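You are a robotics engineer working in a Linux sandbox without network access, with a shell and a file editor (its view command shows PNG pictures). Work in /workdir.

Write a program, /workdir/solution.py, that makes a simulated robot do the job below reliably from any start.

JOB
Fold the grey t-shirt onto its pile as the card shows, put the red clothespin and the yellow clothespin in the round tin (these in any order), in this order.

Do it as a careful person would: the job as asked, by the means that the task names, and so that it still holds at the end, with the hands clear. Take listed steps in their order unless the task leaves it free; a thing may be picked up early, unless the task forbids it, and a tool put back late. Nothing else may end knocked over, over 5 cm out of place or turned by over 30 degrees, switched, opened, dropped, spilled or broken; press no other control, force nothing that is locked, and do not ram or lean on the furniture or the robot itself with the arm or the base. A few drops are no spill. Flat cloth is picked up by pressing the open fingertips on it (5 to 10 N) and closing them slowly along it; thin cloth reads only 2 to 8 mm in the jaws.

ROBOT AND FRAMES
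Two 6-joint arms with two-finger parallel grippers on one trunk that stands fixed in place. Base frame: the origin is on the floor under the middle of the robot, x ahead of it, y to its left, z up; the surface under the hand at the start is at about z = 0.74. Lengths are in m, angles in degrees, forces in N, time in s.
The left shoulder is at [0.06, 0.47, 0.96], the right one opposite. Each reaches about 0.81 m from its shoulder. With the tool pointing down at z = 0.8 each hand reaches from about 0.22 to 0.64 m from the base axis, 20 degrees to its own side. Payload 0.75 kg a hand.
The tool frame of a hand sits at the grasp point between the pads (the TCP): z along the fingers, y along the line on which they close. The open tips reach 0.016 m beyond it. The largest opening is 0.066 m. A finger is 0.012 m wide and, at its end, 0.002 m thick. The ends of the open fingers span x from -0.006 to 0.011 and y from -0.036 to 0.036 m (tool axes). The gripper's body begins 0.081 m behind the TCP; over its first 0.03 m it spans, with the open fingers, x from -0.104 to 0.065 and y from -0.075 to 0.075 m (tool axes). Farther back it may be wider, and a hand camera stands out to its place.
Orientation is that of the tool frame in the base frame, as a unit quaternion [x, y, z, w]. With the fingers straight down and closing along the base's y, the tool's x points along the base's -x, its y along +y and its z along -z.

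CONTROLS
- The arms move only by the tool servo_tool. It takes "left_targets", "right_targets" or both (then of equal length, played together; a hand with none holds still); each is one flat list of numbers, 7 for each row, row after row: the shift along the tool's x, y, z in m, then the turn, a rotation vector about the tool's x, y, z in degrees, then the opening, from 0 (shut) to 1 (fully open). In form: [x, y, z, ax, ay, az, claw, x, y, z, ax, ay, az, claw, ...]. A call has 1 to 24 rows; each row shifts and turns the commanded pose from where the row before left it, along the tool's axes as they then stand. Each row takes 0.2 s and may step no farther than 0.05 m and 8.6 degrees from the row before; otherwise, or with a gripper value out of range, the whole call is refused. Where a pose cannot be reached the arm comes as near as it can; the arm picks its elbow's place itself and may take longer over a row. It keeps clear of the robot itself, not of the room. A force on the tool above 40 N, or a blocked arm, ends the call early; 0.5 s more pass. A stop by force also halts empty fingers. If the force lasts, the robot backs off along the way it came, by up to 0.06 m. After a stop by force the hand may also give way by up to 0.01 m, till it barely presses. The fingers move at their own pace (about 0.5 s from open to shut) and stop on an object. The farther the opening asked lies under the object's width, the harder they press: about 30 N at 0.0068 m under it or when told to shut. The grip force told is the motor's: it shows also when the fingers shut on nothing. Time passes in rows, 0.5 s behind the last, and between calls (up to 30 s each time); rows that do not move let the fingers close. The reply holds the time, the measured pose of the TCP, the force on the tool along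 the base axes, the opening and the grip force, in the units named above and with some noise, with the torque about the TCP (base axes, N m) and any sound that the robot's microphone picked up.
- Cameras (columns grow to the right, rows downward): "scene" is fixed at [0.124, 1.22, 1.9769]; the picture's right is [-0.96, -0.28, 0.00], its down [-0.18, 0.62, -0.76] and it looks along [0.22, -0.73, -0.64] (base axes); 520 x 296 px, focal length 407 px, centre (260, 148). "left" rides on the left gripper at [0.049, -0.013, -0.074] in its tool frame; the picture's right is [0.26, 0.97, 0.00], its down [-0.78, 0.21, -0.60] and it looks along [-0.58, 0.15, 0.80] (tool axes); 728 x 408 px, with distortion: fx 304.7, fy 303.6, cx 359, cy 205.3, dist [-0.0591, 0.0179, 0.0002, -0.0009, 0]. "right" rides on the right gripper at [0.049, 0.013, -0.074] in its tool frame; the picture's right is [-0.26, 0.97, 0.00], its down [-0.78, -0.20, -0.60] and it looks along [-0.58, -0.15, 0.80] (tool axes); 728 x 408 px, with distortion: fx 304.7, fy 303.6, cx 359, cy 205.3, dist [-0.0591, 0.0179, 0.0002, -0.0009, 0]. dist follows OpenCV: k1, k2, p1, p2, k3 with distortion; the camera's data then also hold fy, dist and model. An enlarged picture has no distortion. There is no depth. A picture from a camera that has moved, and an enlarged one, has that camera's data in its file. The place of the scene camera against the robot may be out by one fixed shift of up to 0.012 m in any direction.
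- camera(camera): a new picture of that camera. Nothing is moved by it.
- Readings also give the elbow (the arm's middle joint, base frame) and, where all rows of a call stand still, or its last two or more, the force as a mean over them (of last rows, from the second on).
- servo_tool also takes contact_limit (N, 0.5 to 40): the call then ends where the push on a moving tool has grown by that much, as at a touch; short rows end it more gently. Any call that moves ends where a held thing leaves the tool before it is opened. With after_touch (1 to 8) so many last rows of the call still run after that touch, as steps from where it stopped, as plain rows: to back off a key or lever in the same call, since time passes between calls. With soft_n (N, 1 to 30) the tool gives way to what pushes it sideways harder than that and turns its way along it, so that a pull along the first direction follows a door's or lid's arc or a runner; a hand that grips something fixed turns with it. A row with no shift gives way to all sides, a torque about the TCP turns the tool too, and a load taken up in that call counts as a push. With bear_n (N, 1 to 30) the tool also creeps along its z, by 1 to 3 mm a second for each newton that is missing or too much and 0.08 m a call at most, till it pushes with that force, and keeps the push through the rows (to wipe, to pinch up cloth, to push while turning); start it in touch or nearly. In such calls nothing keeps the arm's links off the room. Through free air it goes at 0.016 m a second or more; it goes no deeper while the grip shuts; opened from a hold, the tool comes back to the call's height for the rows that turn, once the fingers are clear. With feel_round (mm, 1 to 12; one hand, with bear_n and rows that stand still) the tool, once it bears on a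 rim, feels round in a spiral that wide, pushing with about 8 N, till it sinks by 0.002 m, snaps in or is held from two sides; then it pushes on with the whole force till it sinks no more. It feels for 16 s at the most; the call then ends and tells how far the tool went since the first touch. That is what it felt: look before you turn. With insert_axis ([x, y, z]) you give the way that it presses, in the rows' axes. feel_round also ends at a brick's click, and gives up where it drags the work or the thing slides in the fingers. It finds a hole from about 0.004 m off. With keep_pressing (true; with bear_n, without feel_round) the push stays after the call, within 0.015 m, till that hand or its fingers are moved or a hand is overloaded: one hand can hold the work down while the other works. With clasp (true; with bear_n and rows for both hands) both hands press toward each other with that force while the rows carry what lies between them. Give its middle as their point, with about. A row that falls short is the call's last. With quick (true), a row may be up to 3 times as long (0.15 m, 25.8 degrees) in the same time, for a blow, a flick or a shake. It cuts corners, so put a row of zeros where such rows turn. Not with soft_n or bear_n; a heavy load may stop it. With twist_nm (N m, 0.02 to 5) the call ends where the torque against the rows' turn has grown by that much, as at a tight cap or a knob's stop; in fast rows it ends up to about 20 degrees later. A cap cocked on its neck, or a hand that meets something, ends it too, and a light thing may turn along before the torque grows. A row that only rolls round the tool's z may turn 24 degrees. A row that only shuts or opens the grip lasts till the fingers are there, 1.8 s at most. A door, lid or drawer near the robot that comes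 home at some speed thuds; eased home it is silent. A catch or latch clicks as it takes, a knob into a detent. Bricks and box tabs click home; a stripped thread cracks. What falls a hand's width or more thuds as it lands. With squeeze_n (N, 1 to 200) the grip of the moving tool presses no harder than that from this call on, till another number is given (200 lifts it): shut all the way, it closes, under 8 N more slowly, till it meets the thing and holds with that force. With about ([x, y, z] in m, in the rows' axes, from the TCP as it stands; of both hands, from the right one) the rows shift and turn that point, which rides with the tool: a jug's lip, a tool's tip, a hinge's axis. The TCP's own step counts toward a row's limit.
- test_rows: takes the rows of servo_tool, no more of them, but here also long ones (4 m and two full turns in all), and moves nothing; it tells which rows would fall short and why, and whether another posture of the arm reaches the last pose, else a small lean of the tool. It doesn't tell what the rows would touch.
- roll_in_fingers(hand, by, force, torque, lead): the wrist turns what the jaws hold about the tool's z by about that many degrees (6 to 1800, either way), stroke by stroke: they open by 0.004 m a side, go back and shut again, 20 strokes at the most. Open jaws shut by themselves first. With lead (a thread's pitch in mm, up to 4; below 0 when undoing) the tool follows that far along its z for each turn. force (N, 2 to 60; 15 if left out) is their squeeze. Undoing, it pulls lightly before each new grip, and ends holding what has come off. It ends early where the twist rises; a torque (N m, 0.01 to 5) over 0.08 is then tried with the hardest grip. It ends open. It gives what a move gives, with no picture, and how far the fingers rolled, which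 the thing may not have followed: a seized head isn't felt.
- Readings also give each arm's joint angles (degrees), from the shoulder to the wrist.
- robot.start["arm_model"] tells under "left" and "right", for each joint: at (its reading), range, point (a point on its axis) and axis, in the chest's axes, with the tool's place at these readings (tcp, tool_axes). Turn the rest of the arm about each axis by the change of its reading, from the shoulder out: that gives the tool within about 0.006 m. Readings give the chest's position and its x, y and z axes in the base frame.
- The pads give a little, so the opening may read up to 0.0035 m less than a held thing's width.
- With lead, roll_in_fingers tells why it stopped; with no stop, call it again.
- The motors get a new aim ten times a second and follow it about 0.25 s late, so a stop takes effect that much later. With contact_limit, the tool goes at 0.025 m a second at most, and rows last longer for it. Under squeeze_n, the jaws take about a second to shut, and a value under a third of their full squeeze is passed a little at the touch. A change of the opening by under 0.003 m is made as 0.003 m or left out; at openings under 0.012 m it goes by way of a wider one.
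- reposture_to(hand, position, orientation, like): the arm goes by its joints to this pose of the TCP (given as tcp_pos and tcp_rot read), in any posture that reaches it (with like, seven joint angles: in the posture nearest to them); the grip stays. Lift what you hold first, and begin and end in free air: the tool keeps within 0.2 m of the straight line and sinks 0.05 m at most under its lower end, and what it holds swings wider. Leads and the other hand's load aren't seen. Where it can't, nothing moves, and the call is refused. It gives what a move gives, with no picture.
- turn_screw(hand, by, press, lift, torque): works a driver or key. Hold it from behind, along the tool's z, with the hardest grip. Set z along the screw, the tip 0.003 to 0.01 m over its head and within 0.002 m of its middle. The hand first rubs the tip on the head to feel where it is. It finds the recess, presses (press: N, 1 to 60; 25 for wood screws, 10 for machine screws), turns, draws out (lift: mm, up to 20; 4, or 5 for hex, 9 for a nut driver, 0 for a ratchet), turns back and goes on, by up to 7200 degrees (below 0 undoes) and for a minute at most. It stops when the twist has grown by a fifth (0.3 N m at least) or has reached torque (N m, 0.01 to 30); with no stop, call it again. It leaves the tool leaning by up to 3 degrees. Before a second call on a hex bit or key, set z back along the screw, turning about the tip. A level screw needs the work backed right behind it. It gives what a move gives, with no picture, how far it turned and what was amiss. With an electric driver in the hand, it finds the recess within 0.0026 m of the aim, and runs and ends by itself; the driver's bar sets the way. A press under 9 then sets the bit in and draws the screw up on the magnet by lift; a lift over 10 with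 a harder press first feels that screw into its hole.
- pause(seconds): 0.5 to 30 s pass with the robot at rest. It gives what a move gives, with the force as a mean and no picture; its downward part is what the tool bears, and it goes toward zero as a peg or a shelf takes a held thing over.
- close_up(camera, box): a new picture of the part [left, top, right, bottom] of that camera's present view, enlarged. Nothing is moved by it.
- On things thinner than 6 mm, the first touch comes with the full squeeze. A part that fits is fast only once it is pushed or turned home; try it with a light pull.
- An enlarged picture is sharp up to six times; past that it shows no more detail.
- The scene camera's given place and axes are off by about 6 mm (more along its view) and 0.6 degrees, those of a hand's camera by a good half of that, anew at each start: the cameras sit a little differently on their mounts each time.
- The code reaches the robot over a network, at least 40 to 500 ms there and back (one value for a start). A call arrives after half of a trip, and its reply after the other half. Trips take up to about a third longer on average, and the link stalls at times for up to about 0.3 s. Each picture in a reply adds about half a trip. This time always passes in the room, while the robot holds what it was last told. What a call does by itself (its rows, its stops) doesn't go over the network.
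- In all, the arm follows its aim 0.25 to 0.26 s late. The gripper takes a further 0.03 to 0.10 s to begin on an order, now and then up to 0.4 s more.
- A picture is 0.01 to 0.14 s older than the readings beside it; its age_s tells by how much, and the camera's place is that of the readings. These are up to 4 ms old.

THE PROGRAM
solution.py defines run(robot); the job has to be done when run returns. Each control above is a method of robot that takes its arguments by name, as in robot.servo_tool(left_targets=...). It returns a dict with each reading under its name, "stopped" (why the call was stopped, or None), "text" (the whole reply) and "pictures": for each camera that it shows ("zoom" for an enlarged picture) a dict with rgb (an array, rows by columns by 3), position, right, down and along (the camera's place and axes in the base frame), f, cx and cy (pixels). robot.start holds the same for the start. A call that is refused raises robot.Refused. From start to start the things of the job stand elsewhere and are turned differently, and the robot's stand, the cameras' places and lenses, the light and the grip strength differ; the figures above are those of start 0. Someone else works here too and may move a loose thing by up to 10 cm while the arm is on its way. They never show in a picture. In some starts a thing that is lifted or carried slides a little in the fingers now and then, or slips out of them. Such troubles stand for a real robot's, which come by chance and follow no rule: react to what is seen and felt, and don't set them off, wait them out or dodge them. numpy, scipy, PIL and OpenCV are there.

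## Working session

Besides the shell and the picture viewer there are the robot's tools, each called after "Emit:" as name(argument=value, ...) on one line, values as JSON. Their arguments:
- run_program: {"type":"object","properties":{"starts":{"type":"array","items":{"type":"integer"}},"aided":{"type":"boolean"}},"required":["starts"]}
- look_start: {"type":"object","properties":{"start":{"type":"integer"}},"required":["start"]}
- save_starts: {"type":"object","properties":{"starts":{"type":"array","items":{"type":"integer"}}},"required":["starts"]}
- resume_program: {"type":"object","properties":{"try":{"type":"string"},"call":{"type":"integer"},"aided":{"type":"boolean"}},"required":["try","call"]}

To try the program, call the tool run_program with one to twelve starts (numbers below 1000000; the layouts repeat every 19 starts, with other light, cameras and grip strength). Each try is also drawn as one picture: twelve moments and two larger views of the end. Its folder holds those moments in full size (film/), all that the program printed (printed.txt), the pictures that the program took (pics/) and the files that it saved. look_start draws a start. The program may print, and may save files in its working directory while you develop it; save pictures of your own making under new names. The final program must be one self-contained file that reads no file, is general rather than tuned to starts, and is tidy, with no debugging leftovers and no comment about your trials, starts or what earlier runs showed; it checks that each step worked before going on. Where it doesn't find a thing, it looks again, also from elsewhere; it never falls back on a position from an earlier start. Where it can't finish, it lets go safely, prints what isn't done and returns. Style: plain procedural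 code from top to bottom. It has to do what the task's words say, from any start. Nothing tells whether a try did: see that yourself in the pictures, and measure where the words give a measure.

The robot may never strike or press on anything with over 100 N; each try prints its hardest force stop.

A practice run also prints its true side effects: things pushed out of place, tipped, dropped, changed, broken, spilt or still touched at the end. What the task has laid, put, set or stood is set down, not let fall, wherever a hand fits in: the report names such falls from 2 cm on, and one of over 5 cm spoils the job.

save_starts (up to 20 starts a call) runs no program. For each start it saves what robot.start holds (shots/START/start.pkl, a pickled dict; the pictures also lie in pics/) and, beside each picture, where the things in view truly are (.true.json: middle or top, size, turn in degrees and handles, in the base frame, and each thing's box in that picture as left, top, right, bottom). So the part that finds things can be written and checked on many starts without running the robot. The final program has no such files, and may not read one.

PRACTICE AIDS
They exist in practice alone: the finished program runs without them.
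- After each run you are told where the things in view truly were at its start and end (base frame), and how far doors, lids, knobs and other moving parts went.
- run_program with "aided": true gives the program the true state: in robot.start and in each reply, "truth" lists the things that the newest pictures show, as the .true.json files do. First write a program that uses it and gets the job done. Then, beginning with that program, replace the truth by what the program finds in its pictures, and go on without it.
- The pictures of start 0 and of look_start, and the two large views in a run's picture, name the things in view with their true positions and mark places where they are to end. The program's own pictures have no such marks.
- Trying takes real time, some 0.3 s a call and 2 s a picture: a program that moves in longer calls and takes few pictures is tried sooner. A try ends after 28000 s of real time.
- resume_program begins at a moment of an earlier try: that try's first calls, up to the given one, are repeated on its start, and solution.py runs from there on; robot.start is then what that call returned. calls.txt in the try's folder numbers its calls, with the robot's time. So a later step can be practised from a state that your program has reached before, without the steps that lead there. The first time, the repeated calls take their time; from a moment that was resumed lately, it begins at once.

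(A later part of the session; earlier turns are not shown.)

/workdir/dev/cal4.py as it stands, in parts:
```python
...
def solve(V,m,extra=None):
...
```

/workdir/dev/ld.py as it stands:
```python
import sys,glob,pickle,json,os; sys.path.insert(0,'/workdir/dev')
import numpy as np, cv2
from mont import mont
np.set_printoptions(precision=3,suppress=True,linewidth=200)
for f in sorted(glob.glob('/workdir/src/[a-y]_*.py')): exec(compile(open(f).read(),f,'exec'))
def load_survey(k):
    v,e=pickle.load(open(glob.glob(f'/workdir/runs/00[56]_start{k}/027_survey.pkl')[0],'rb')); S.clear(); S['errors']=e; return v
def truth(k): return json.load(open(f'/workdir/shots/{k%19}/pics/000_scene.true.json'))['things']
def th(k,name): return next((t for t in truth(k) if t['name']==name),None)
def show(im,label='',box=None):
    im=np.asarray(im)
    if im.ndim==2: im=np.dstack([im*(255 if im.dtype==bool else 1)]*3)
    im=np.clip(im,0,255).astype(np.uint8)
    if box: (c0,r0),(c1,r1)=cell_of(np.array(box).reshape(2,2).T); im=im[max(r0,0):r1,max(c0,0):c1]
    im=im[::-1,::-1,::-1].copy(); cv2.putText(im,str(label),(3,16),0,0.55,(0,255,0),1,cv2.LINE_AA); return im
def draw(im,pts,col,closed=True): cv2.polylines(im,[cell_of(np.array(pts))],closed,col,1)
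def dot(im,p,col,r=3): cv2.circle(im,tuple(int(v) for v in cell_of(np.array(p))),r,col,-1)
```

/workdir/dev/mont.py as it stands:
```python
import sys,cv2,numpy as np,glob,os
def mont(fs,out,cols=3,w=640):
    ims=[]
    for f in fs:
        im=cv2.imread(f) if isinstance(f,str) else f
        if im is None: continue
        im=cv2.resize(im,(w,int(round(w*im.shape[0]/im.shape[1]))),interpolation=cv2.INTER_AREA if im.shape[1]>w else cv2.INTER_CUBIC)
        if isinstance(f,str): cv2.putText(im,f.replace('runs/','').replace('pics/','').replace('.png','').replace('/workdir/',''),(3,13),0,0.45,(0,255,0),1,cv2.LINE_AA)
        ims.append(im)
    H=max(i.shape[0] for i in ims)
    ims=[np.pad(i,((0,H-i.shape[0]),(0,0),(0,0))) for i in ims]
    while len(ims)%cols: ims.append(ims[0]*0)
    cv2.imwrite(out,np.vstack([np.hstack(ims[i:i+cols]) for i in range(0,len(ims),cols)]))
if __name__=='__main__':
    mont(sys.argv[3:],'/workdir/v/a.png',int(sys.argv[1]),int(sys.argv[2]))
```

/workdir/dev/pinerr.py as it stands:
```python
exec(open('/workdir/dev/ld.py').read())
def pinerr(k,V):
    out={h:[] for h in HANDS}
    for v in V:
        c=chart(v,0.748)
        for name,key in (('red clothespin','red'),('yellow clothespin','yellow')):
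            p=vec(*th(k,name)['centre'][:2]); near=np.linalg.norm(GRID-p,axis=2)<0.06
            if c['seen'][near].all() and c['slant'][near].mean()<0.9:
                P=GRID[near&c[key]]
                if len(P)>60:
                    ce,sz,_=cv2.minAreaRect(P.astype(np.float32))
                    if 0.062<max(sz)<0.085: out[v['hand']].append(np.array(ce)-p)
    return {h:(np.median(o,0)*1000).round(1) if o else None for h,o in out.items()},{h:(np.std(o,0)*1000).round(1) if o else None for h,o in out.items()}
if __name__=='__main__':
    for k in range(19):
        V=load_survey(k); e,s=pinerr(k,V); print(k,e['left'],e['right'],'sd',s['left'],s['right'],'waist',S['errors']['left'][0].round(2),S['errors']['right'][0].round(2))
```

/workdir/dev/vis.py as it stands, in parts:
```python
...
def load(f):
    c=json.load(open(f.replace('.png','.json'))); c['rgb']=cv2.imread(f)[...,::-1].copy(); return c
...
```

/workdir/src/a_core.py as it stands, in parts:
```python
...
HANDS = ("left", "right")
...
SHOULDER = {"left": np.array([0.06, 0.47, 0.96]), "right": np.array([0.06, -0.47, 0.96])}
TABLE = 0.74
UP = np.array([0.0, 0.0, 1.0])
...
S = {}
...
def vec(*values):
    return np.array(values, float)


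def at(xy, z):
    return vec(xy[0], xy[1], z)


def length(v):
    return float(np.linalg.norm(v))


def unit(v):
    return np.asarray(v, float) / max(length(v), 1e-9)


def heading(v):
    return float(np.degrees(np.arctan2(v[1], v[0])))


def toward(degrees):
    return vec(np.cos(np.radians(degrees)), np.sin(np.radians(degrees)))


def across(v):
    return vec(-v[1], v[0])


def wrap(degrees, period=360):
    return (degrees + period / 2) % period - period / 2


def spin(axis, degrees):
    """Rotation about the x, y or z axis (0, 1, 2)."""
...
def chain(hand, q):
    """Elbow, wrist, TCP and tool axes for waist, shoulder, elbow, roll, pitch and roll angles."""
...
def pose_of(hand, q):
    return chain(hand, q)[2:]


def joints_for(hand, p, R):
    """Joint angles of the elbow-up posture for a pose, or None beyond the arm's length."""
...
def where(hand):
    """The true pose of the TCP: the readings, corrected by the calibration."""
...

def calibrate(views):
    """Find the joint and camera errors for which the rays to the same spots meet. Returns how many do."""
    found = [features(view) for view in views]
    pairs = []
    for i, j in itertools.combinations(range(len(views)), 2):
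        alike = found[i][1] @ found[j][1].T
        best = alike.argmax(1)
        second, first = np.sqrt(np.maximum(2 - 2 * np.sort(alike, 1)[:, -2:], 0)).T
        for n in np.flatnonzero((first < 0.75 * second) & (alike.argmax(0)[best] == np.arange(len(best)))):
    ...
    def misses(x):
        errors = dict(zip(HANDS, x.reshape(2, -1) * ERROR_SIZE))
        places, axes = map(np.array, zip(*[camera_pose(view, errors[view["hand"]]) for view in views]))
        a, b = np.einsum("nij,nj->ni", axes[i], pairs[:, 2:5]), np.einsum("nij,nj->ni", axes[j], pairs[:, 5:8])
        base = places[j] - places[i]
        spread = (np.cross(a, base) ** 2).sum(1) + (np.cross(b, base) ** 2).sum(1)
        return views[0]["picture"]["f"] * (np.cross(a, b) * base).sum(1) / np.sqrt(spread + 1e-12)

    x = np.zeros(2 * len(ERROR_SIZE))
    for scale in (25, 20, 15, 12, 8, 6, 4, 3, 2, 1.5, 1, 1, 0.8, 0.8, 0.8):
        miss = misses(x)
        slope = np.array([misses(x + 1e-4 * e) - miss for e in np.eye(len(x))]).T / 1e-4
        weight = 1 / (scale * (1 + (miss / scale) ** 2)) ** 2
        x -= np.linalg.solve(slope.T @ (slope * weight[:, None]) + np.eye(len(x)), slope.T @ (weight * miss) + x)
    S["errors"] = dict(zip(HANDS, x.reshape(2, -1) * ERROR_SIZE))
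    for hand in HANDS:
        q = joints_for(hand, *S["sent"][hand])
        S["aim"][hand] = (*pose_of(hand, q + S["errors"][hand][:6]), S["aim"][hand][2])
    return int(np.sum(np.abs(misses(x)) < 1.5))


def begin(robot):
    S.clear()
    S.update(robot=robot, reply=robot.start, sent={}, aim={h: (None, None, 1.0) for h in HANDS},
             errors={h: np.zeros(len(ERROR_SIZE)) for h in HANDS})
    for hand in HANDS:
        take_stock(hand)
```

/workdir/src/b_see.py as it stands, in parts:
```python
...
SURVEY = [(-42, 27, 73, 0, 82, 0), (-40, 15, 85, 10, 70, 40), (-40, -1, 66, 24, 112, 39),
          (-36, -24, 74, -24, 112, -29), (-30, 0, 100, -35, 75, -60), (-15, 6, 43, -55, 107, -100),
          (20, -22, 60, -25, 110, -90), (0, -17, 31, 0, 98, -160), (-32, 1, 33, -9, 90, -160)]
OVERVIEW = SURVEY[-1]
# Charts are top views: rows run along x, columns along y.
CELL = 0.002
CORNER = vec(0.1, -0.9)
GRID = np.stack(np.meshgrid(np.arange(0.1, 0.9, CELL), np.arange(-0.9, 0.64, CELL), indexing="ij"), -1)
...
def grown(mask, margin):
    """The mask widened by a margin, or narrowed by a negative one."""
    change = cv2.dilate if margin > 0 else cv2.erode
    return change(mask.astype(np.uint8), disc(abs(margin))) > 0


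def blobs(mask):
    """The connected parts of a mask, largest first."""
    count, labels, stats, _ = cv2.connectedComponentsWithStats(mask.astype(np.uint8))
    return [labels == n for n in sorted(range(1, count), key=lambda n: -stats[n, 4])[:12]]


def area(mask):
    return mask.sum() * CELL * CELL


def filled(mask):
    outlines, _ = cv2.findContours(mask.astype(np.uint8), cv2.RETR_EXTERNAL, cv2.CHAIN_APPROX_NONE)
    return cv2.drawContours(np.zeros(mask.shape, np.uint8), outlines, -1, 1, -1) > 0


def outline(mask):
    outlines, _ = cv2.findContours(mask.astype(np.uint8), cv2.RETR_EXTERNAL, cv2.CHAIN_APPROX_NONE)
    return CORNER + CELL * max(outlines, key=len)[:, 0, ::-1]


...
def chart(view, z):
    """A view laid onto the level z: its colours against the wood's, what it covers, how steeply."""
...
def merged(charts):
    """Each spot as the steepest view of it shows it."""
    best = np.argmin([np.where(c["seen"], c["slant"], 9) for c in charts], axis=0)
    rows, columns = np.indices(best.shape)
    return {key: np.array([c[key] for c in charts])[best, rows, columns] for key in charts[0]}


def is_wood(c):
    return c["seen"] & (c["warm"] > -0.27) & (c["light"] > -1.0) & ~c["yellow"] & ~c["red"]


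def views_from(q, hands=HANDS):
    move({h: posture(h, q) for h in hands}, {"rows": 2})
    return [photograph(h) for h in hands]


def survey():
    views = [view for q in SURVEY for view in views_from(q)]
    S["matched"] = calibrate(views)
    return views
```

```bash
cd /workdir; cat > dev/cal6.py <<'E'
exec(open('/workdir/dev/pinerr.py').read().split("if __name__")[0])
_cp=camera_pose
def torques(hand,q):
    e,w,p,R=chain(hand,q); s=SHOULDER[hand]; R0=spin(2,q[0]); Rf=R0@spin(1,q[1]+q[2]-90)
    ax=[UP,R0[:,1],R0[:,1],Rf[:,0],(Rf@spin(0,q[3]))[:,1]]; pt=[s,s,e,w,w]
    t=np.zeros(6)
    for m,c,j in ((0.8,s+0.65*(e-s),1),(0.75,(e+w)/2,2),(0.8,w+0.09*R[:,2],4)):
        for i in range(j+1): t[i]+=np.cross(c-pt[i],vec(0,0,-9.81*m))@ax[i]
    return t
def camera_pose(view,e):
    if 'tq' not in view: view['tq']=torques(view['hand'],view['joints'])
    e2=e[:12].copy(); t=view['tq']; e2[1:5]+=e[15:19]*t[1:5]+np.r_[0,0,e[19:21]]*np.tanh(t[1:5]/0.08)
    p,A=_cp(view,e2); s=SHOULDER[view['hand']]; T=spin(0,e[21])@spin(1,e[22])
    return s+T@(p-s)+e[12:15],T@A
base=ERROR_SIZE.copy(); z=1e-7
import functools
_f=features
def features(v):
    if 'f' not in v: v['f']=_f(v)
    return v['f']
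src=open('/workdir/src/a_core.py').read(); src=src[src.index('def calibrate'):src.index('def begin')]
src=src.replace('''    for hand in HANDS:
        q = joints_for(hand, *S["sent"][hand])
        S["aim"][hand] = (*pose_of(hand, q + S["errors"][hand][:6]), S["aim"][hand][2])
    return int(np.sum(np.abs(misses(x)) < 1.5))''','    m=misses(x); return round(float((1/(1+(m/0.8)**2)).sum()))')
exec(src)
for k in (2,6,10,14,18):
    V=load_survey(k)
    for name,ex in (('plain',[z]*11),('shift',[.003]*3+[z]*8),('flex',[z]*3+[.3,.3,1,1]+[z]*4),('play',[z]*7+[.5,.5,z,z]),('tilt',[z]*9+[.5,.5]),('all',[.003]*3+[.3,.3,1,1,.5,.5,.5,.5])):
        ERROR_SIZE=np.r_[base,ex]; n=calibrate(V); e,s=pinerr(k,V)
        print(k,name,n,e['left'],e['right'],[ (S['errors'][h][12:]*np.r_[[1000]*3,[1]*8])[np.array(ex)>z].round(2) for h in HANDS])
E
time python3 dev/cal6.py
```

```text
2 plain 1314 [1.6 0.6] [ 0.4 -3.7] [array([], dtype=float64), array([], dtype=float64)]
2 shift 1318 [-1.1  0.2] [ 0.4 -1.7] [array([ 0.04, -1.39, -1.72]), array([-0.04,  1.39,  1.72])]
2 flex 1320 [0.4 0.6] [ 0.9 -3.6] [array([-0.02, -0.01,  0.12,  0.1 ]), array([-0.  ,  0.07, -0.03,  0.26])]
2 play 1319 [2.5 1. ] [ 0.6 -2.5] [array([0.01, 0.08]), array([-0.05,  0.05])]
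2 tilt 1326 [-0.3  1.8] [-0.2 -2.2] [array([0.14, 0.41]), array([ 0.11, -0.41])]
2 all 1337 [-1.6  1.6] [ 0.1 -1.6] [array([ 0.1 , -1.85, -0.47, -0.01,  0.04,  0.2 , -0.01, -0.06,  0.13,  0.15,  0.41]), array([-0.1 ,  1.85,  0.47,  0.  ,  0.01,  0.28, -0.14, -0.1 ,  0.12,  0.06, -0.41])]
6 plain 1503 [2. 0.] [ 3.6 -5. ] [array([], dtype=float64), array([], dtype=float64)]
6 shift 1503 [1. 2.] [ 3.5 -5. ] [array([-0.73,  0.18,  0.59]), array([ 0.73, -0.18, -0.59])]
6 flex 1506 [2. 1.] [ 3.6 -7. ] [array([0.02, 0.01, 0.1 , 0.23]), array([0.01, 0.01, 0.16, 0.16])]
6 play 1505 [2. 0.] [ 1.8 -6.7] [array([-0.02,  0.05]), array([0.01, 0.04])]
6 tilt 1511 [ 2. -0.] [ 2.9 -5.7] [array([-0.04, -0.29]), array([-0.04,  0.29])]
6 all 1514 [1.7 1.8] [ 3.6 -5. ] [array([-0.75, -0.44,  0.1 ,  0.03, -0.03,  0.16, -0.13, -0.04,  0.17, -0.02, -0.27]), array([ 0.75,  0.44, -0.1 ,  0.01, -0.04,  0.01, -0.12, -0.  ,  0.08, -0.03,  0.27])]
10 plain 1200 [ 5.9 -0.4] [ 5.8 -5.7] [array([], dtype=float64), array([], dtype=float64)]
10 shift 1200 [ 6.  -1.1] [ 6.2 -5.8] [array([ 0.05, -0.  ,  1.02]), array([-0.05,  0.  , -1.02])]
10 flex 1208 [ 5.9 -1.4] [ 5.4 -7.7] [array([-0.04,  0.1 , -0.14, -0.12]), array([ 0.02, -0.01,  0.18,  0.02])]
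10 play 1200 [ 6.  -0.6] [ 5.4 -6.5] [array([0.01, 0.01]), array([ 0.02, -0.03])]
10 tilt 1208 [ 6.5 -1.8] [ 5.5 -4.4] [array([-0.14, -0.27]), array([0.1 , 0.27])]
10 all 1216 [ 5.  -2.1] [ 4.7 -6.8] [array([ 0.04,  0.47,  0.4 , -0.04,  0.14, -0.08,  0.15,  0.03, -0.09, -0.27, -0.06]), array([-0.04, -0.47, -0.4 ,  0.03, -0.02,  0.2 , -0.17, -0.05,  0.12,  0.09,  0.06])]
14 plain 1718 [-9.  -2.3] [-8.8 -0.9] [array([], dtype=float64), array([], dtype=float64)]
14 shift 1734 [-7.6 -2.5] [-8.4 -3. ] [array([0.21, 0.74, 3.76]), array([-0.21, -0.74, -3.76])]
14 flex 1736 [-8.5  0. ] [-9.8 -1. ] [array([ 0.01,  0.03, -0.01, -0.15]), array([-0.02,  0.05,  0.41,  0.27])]
14 play 1722 [-9. -2.] [-9.  -0.8] [array([ 0.02, -0.06]), array([0.04, 0.02])]
14 tilt 1743 [-8.1 -3.8] [-8.6 -2.9] [array([-0.34, -0.36]), array([-0.29,  0.36])]
14 all 1762 [-9.  -1.8] [-8.9 -4.7] [array([ 0.2 ,  0.44,  0.8 ,  0.  , -0.01,  0.11, -0.24, -0.  ,  0.09, -0.25, -0.32]), array([-0.2 , -0.44, -0.8 , -0.02,  0.06,  0.76,  0.36, -0.12, -0.06, -0.11,  0.32])]
18 plain 1715 [11.6 -0.5] [9.9 4.2] [array([], dtype=float64), array([], dtype=float64)]
18 shift 1720 [11.8  0.9] [9.8 2.2] [array([0.14, 1.81, 0.2 ]), array([-0.14, -1.81, -0.2 ])]
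18 flex 1732 [11.6  0.5] [9.8 1.9] [array([0.01, 0.04, 0.25, 0.37]), array([-0.02,  0.08,  0.07, -0.08])]
18 play 1725 [11.5 -0.5] [9.5 1.8] [array([0.01, 0.01]), array([ 0.06, -0.01])]
18 tilt 1720 [11.9 -0.4] [10.   4.2] [array([ 0.11, -0.26]), array([0.02, 0.26])]
18 all 1740 [12.   0.8] [11.4  1.7] [array([ 0.12,  1.8 , -0.05,  0.  ,  0.04,  0.14,  0.37,  0.03, -0.01, -0.01, -0.19]), array([-0.12, -1.8 ,  0.05, -0.03,  0.09, -0.09, -0.07,  0.02, -0.04,  0.03,  0.19])]
real	1m32.100s
user	2m26.976s
sys	0m2.552s
```

```bash
cd /workdir; python3 - <<'E'
exec(open('/workdir/dev/ld.py').read())
for k in range(19):
    T=[t for f in glob.glob(f'shots/{k}/pics/*.true.json') for t in json.load(open(f))['things'] if t['name'].startswith('folded')]
    if not T: continue
    t=max(T,key=lambda t:t['centre'][2]); c=vec(*t['centre'][:2]); u=toward(t['yaw']+90); v=across(u)
    V=load_survey(k); A=[];b=[];n=0; L=[]
    for vw in V:
        ch=chart(vw,0.775); near=np.linalg.norm(GRID-c,axis=2)<0.13
        B=blobs(ch['yellow']&near)
        if not B or not ch['seen'][grown(B[0],0.006)].all() or not 0.003<area(B[0])<0.0055: continue
        p=at(GRID[B[0]].mean(0),0.775); o=camera_pose(vw,S['errors'][vw['hand']])[0]; d=unit(p-o); M=np.eye(3)-np.outer(d,d); A.append(M); b.append(M@p); L.append((o,d,vw['hand'][0]))
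    if len(A)>1:
        P=np.linalg.solve(sum(A),sum(b)); print(k,len(A),'flame rel',np.round([(P[:2]-c)@u*1000,(P[:2]-c)@v*1000],0),'z',P[2].round(3),[h+'%.1f'%(1000*length(np.cross(P-o,d))) for o,d,h in L])
E
```

```text
5 3 flame rel [-23.   4.] z 0.776 ['l0.3', 'r0.2', 'l0.4']
6 4 flame rel [-31.   2.] z 0.778 ['r0.6', 'r0.1', 'l0.4', 'r0.8']
11 4 flame rel [-24.   4.] z 0.779 ['r0.4', 'r0.9', 'l0.7', 'r1.6']
14 5 flame rel [-35.   6.] z 0.781 ['l0.5', 'r0.3', 'r0.5', 'l0.7', 'r0.5']
```

```bash
cd /workdir; python3 - <<'E'
exec(open('/workdir/dev/ld.py').read())
ims=[]
for k in (0,2,3,7,11,14,15,17):
    V=load_survey(k); C=[chart(v,0.79) for v in V]; c=th(k,'round tin')['centre']; box=(c[0]-.12,c[0]+.12,c[1]-.12,c[1]+.12)
    n=np.sum([c['seen'] for c in C],0); w=np.sum([is_wood(c) for c in C],0)
    ims.append(show(255*w/np.maximum(n,1),k,box))
    ims.append(show(np.sum([c['rgb']*c['seen'][...,None] for c in C],0)/np.maximum(n,1)[...,None],k,box))
    ims.append(show(C[-2]['rgb'],k,box))
print(th(0,'round tin'))
mont(ims,'/workdir/v/a.png',6,240)
E
```

```text
{'name': 'round tin', 'centre': [0.56, 0.301, 0.765], 'size': [0.112, 0.109, 0.05], 'yaw': -118.0, 'tilt': 0, 'foot_top_z': [0.74, 0.79], 'box': [202, 206, 232, 236]}
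```

View /workdir/v/a.png

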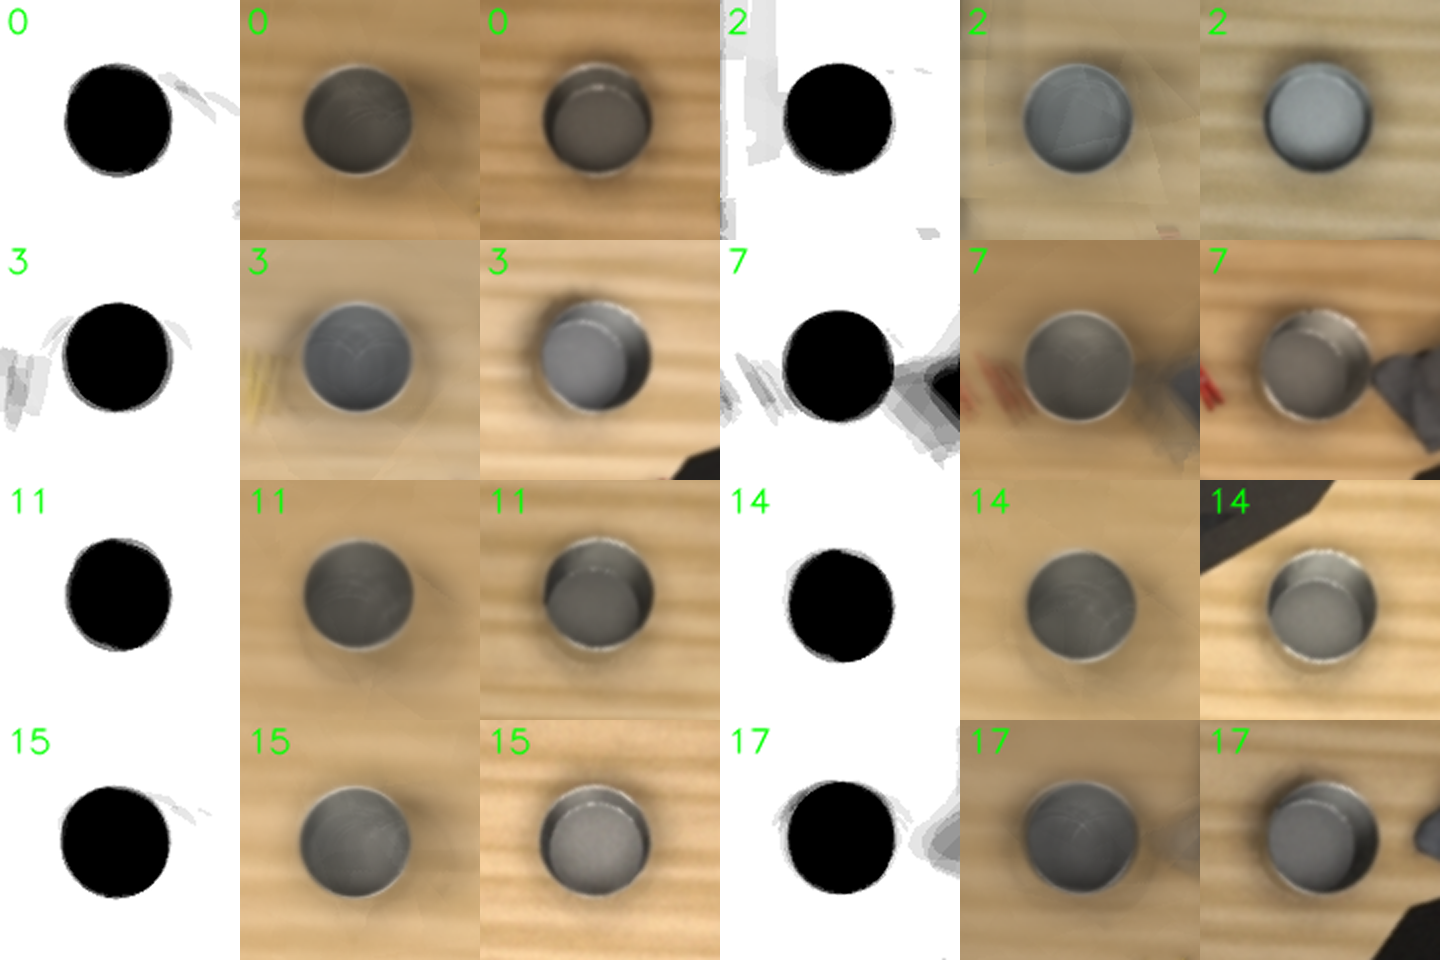

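```bash
cd /workdir; python3 - <<'E'
s=open('src/b_see.py').read()
s=s[:s.index('def survey')]+'''def look(hands=HANDS):
    return views_from(OVERVIEW, hands)


def wood_share(views, z):
    """For each spot of the level z, the share of the views in which it shows wood (-1 if unseen)."""
    charts = [chart(view, z) for view in views]
    seen = np.sum([c["seen"] for c in charts], axis=0)
    return np.where(seen > 0, np.sum([is_wood(c) for c in charts], axis=0) / np.maximum(seen, 1), -1)


def find_pin(views, colour):
    """Middle and heading of a clothespin that lies on the table, from the steepest view of it."""
    found = []
    for view in views:
        c = chart(view, TABLE + 0.007)
        for blob in blobs(grown(grown(c[colour] & c["seen"] & grown(S["table"], 0.02), 0.004), -0.004)):
            points = GRID[blob]
            if len(points) < 50:
                break
            along = np.linalg.svd(points - points.mean(0), full_matrices=False)[2]
            low, high = (points @ along.T).min(0), (points @ along.T).max(0)
            ring = grown(blob, 0.016) & ~grown(blob, 0.008)
            if 0.055 < high[0] - low[0] < 0.09 and high[1] - low[1] < 0.035 and c["seen"][ring].all() \\
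                    and is_wood(c)[ring].mean() > 0.4:
                found.append((c["slant"][blob].mean(), (low + high) / 2 @ along, heading(along[0])))
    return min(found, key=lambda f: f[0])[1:] if found else None


def find_tin(views):
    """Middle of the tin: at the height of its rim it is a disc of metal with wood all round."""
    share = wood_share(views, TIN_RIM)
    bright = merged([chart(view, TIN_RIM) for view in views])["light"] > 0.1
    metal, wood = ((share >= 0) & (share < 0.4)).astype(np.float32), (share > 0.4).astype(np.float32)
    steps = np.arange(-36, 37) * CELL
    radius = np.hypot(*np.meshgrid(steps, steps))

    def mean_over(image, inner, outer):
        ring = ((radius >= inner) & (radius <= outer)).astype(np.float32)
        return cv2.filter2D(image.astype(np.float32), -1, ring / ring.sum())

    score = (mean_over(metal, 0, 0.04) + mean_over(metal, 0.04, TIN_RADIUS - 0.002)
             + mean_over(wood, TIN_RADIUS + 0.002, 0.07) - 0.5 * mean_over(bright, 0, 0.04)) * S["table"]
    return GRID[score > score.max() - 0.01].mean(0) if score.max() > 2.35 else None


def find_pile(views):
    """Footprint of the pile and the way its collars point; the print lies at the end away from them."""
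    share = wood_share(views, TABLE + 0.03)
    c = merged([chart(view, TABLE + 0.035) for view in views])
    solid = filled((share >= 0) & (share < 0.35) & ((c["light"] < -0.2) | c["yellow"]) & S["table"])
    best = None
    for core in blobs(grown(solid, -0.04)):
        blob = grown(core, 0.056) & solid
        _, size, angle = cv2.minAreaRect(GRID[blob].astype(np.float32))
        mark = blob & c["yellow"]
        square = area(blob) / (size[0] * size[1])
        if 0.03 < area(blob) < 0.08 and area(mark) > 0.002 and (best is None or square > best[0]):
            middle = GRID[blob].mean(0)
            rough = heading(middle - GRID[mark].mean(0))
            best = square, {"mask": blob, "middle": middle, "collar": toward(rough + wrap(angle - rough, 90))}
    return best[1] if best and best[0] > 0.8 else None


def map_table(views):
    """Note the table's edges and what stands on it for good. Returns False if the pile isn't found."""
    share = wood_share(views, TABLE)
    top = blobs(grown(share > 0.85, -0.012))[0]
    x, y = GRID[..., 0], GRID[..., 1]
    S["near"] = np.percentile(np.where(top, x, 9).min(0)[top.any(0)], 30) - 0.012
    S["left"] = np.percentile(np.where(top, y, -9).max(1)[top.any(1)], 60) + 0.012
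    S["right"] = np.percentile(np.where(top, y, 9).min(1)[top.any(1)], 25) - 0.012
    S["table"] = (x > S["near"]) & (y < S["left"]) & (y > S["right"])
    S["pile"] = find_pile(views)
    if S["pile"] is None:
        return False
    c = merged([chart(view, TABLE) for view in views])
    solid = S["table"] & (share >= 0) & (share < 0.3) & ~c["yellow"] & ~c["red"]
    white = grown(grown(solid & (c["light"] > -0.15), 0.008), -0.02)
    S["tall"] = np.any([grown(blob, 0.02) for blob in blobs(white) if GRID[blob][:, 0].max() > 0.7] + [x > 9], axis=0)
    # The middle of the place where the shirt is folded, with its collar to the left.
    S["spot"] = vec(max(0.37, S["near"] + 0.112), min(0.04, S["left"] - 0.25))
    return True


def find_shirt(views, z=TABLE + 0.004):
    """Mask of the shirt that is being worked on, and of its print; None if it isn't seen."""
    c = merged([chart(view, z) for view in views])
    free = S["table"] & ~S["tall"] & ~grown(S["pile"]["mask"], 0.012)
    if S.get("tin") is not None:
        free &= np.linalg.norm(GRID - S["tin"], axis=2) > TIN_RADIUS + 0.012
    cloth = c["seen"] & free & (((c["warm"] < -0.27) & (c["light"] < 0.1)) | c["yellow"])
    parts = blobs(grown(grown(filled(grown(grown(cloth, 0.004), -0.004)), -0.006), 0.006))
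    if not parts or area(parts[0]) < 0.008:
        return None
    return {"mask": parts[0], "print": grown(parts[0], -0.006) & c["yellow"], "chart": c}
'''
s=s.replace('OVERVIEW = SURVEY[-1]\n','OVERVIEW = SURVEY[-1]\nTIN_RADIUS, TIN_RIM = 0.055, TABLE + 0.05\n')
open('src/b_see.py','w').write(s)
E
cat > dev/t_map.py <<'E'
exec(open('/workdir/dev/ld.py').read())
ims=[]
for k in range(19):
    V=load_survey(k); ok=map_table(V); O=V[-2:]
    tin=S['tin']=find_tin(O); pins={c:find_pin(O,c) for c in ('red','yellow')}; sh=find_shirt(O)
    e=lambda p,n:None if p is None else ((p-vec(*th(k,n)['centre'][:2]))*1000).round()
    print(k,ok,'near %.3f left %.3f right %.3f'%(S['near'],S['left'],S['right']),'pile',S['pile']['middle'],round(heading(S['pile']['collar']),1),'tin',e(tin,'round tin'),[p and (e(p[0],c+' clothespin'),round(wrap(p[1]-th(k,c+' clothespin')['yaw'],180))) for c,p in pins.items()],'shirt',round(area(sh['mask']),3))
    im=np.ascontiguousarray(sh['chart']['rgb']*sh['chart']['seen'][...,None])
    im[S['tall']]*=vec(1,.5,.5); im[~S['table']]*=0.5; im[S['pile']['mask']]*=vec(.5,1.5,.5); draw(im,outline(sh['mask']),(0,255,255))
    ims.append(show(im,k))
mont(ims,'/workdir/v/a.png',4,480)
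E
time python3 dev/t_map.py
```

```text
0 True near 0.230 left 0.550 right -0.744 pile [ 0.414 -0.483] -2.9 tin [0. 0.] [(array([1., 3.]), 1), (array([ 0., -1.]), 0)] shirt 0.033
1 True near 0.186 left 0.400 right -0.912 pile [ 0.405 -0.664] 11.9 tin [1. 1.] [(array([ 1., -3.]), 0), (array([  70., -910.]), -48)] shirt 0.035Traceback (most recent call last):
  File "/workdir/dev/t_map.py", line 5, in <module>
    tin=S['tin']=find_tin(O); pins={c:find_pin(O,c) for c in ('red','yellow')}; sh=find_shirt(O)
                                                                                   ~~~~~~~~~~^^^
  File "/workdir/src/b_see.py", line 176, in find_shirt
    free = S["table"] & ~S["tall"] & ~grown(S["pile"]["mask"], 0.012)
                         ~^^^^^^^^
KeyError: 'tall'

real	0m7.873s
user	0m7.641s
sys	0m0.911s
```

View /workdir/v/a.png

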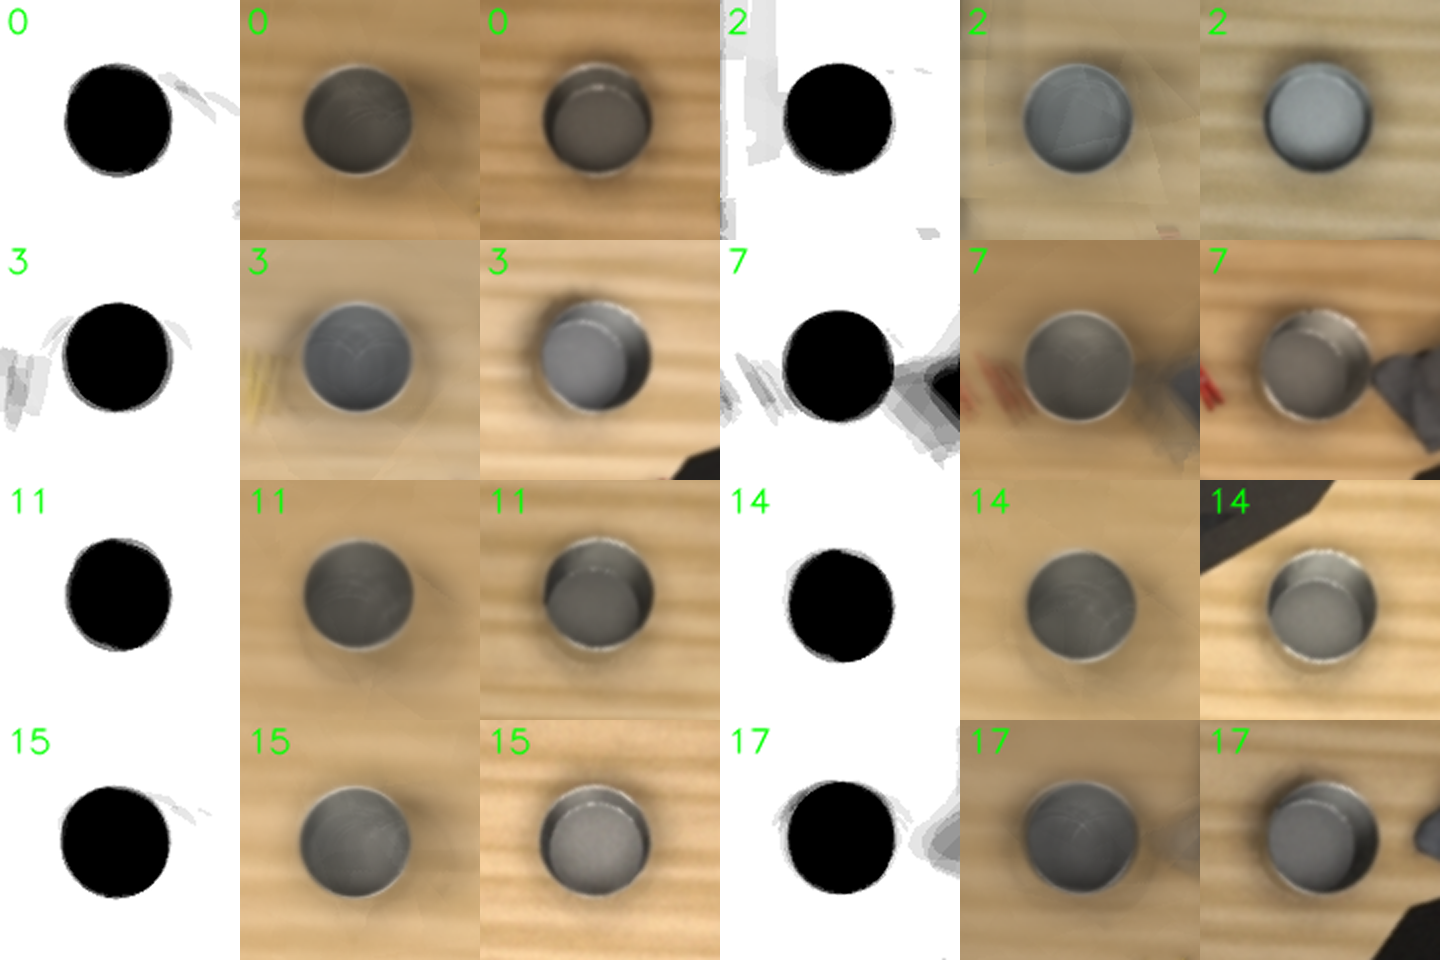

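```bash
cd /workdir; python3 - <<'E'
s=open('src/b_see.py').read()
s=s.replace('''    solid = filled((share >= 0) & (share < 0.35) & ((c["light"] < -0.2) | c["yellow"]) & S["table"])
''','''    solid = (((share >= 0) & (share < 0.35) & (c["light"] < -0.2)) | grown(c["yellow"], 0.004)) & S["table"]
    solid = filled(grown(grown(solid, 0.004), -0.004))
''')
s=s.replace('''        for blob in blobs(grown(grown(c[colour] & c["seen"] & grown(S["table"], 0.02), 0.004), -0.004)):''','''        for blob in blobs(grown(grown(c[colour] & c["seen"] & free, 0.004), -0.004)):''')
s=s.replace('''    found = []
    for view in views:
        c = chart(view, TABLE + 0.007)''','''    found, free = [], grown(S["table"], 0.02) & ~grown(S["pile"]["mask"], 0.016)
    for view in views:
        c = chart(view, TABLE + 0.007)''')
s=s.replace("and is_wood(c)[ring].mean() > 0.4","and is_wood(c)[ring].mean() > 0.5")
open('src/b_see.py','w').write(s)
E
time python3 dev/t_map.py
```

```text
0 True near 0.230 left 0.550 right -0.744 pile [ 0.414 -0.483] -2.9 tin [0. 0.] [(array([1., 3.]), 1), (array([ 0., -1.]), 0)] shirt 0.033
1 True near 0.186 left 0.400 right -0.912 pile [ 0.405 -0.664] 11.9 tin [1. 1.] [(array([ 1., -3.]), 0), None] shirt 0.035
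2 True near 0.186 left 0.400 right -0.912 pile [ 0.465 -0.679] 23.2 tin [ 3. -1.] [None, None] shirt 0.035
3 True near 0.232 left 0.350 right -0.912 pile [ 0.433 -0.612] 24.4 tin [4. 1.] [(array([0., 2.]), 0), (array([1., 1.]), -1)] shirt 0.035
4 True near 0.218 left 0.246 right -0.912 pile [ 0.393 -0.713] 4.9 tin [-4. -3.] [(array([-3.,  2.]), 0), (array([-8., -2.]), -1)] shirt 0.037
5 True near 0.190 left 0.300 right -0.912 pile [ 0.435 -0.623] -8.5 tin [4. 1.] [None, None] shirt 0.035
6 True near 0.196 left 0.492 right -0.802 pile [ 0.411 -0.46 ] 4.4 tin [ 2. -1.] [None, None] shirt 0.034
7 True near 0.226 left 0.348 right -0.912 pile [ 0.442 -0.606] 6.3 tin [-5.  1.] [(array([-6.,  4.]), 0), (array([-5.,  3.]), -1)] shirt 0.035
8 True near 0.202 left 0.394 right -0.912 pile [ 0.391 -0.558] 0.0 tin [ 6. -7.] [(array([ 6., -7.]), 0), None] shirt 0.035
9 True near 0.234 left 0.454 right -0.848 pile [ 0.494 -0.53 ] -16.7 tin [4. 3.] [(array([6., 2.]), 0), None] shirt 0.036
10 True near 0.192 left 0.292 right -0.912 pile [ 0.429 -0.719] 29.5 tin [ 7. -4.] [(array([ 5., -6.]), 0), None] shirt 0.035
11 True near 0.280 left 0.402 right -0.912 pile [ 0.491 -0.515] 15.9 tin [6. 1.] [None, None] shirt 0.036
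12 True near 0.188 left 0.498 right -0.803 pile [ 0.404 -0.511] 15.9 tin [-2. -5.] [(array([-3., -2.]), 0), None] shirt 0.033
13 True near 0.232 left 0.454 right -0.852 pile [ 0.48  -0.557] -9.5 tin [4. 2.] [None, (array([2., 2.]), -2)] shirt 0.035
14 True near 0.270 left 0.400 right -0.898 pile [ 0.452 -0.573] 5.0 tin [-6. -2.] [(array([-9., -1.]), -1), (array([-7., -2.]), 0)] shirt 0.035
15 True near 0.190 left 0.504 right -0.798 pile [ 0.393 -0.565] -6.1 tin [-3.  3.] [(array([-3.,  3.]), 0), None] shirt 0.035
16 True near 0.230 left 0.450 right -0.852 pile [ 0.54  -0.469] -0.0 tin [ 3. -2.] [(array([4., 1.]), 2), (array([ 2., -1.]), -1)] shirt 0.034
17 True near 0.224 left 0.348 right -0.912 pile [ 0.462 -0.625] -3.8 tin [ 1. -2.] [None, None] shirt 0.036
18 True near 0.210 left 0.502 right -0.800 pile [ 0.412 -0.574] -16.1 tin [10.  1.] [(array([11.,  0.]), 3), (array([12., -1.]), 1)] shirt 0.035
real	0m48.044s
user	0m46.058s
sys	0m5.240s
```

```bash
cd /workdir; ls; ls src dev runs | head -100; cat dev/build.sh
```

```text
__pycache__
dev
pics
runs
shots
solution.py
src
start0
v
dev:
__pycache__
base.py
build.sh
cal1.py
cal2.py
cal3.py
cal4.py
cal5.py
cal6.py
dbg.py
exp1.py
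fake.py
fr.py
ld.py
masks.pkl
mont.py
obs.pkl
ov.py
ov2.py
pinerr.py
sv.py
t_map.py
vis.py

runs:
002_start3
003_start0
003_start15
003_start18
004_start0
004_start1
004_start11
004_start12
004_start13
004_start15
004_start16
004_start18
004_start4
004_start6
004_start8
004_start9
005_start0
005_start1
005_start10
005_start11
005_start2
005_start3
005_start4
005_start5
005_start6
005_start7
005_start8
005_start9
006_start12
006_start13
006_start14
006_start15
006_start16
006_start17
006_start18

src:
a_core.py
b_see.py
#!/bin/bash
# build.sh parts... -> solution.py
cd /workdir; : > solution.py; for f in "$@"; do cat $f >> solution.py; printf '\n\n' >> solution.py; done; python3 -m py_compile solution.py
```

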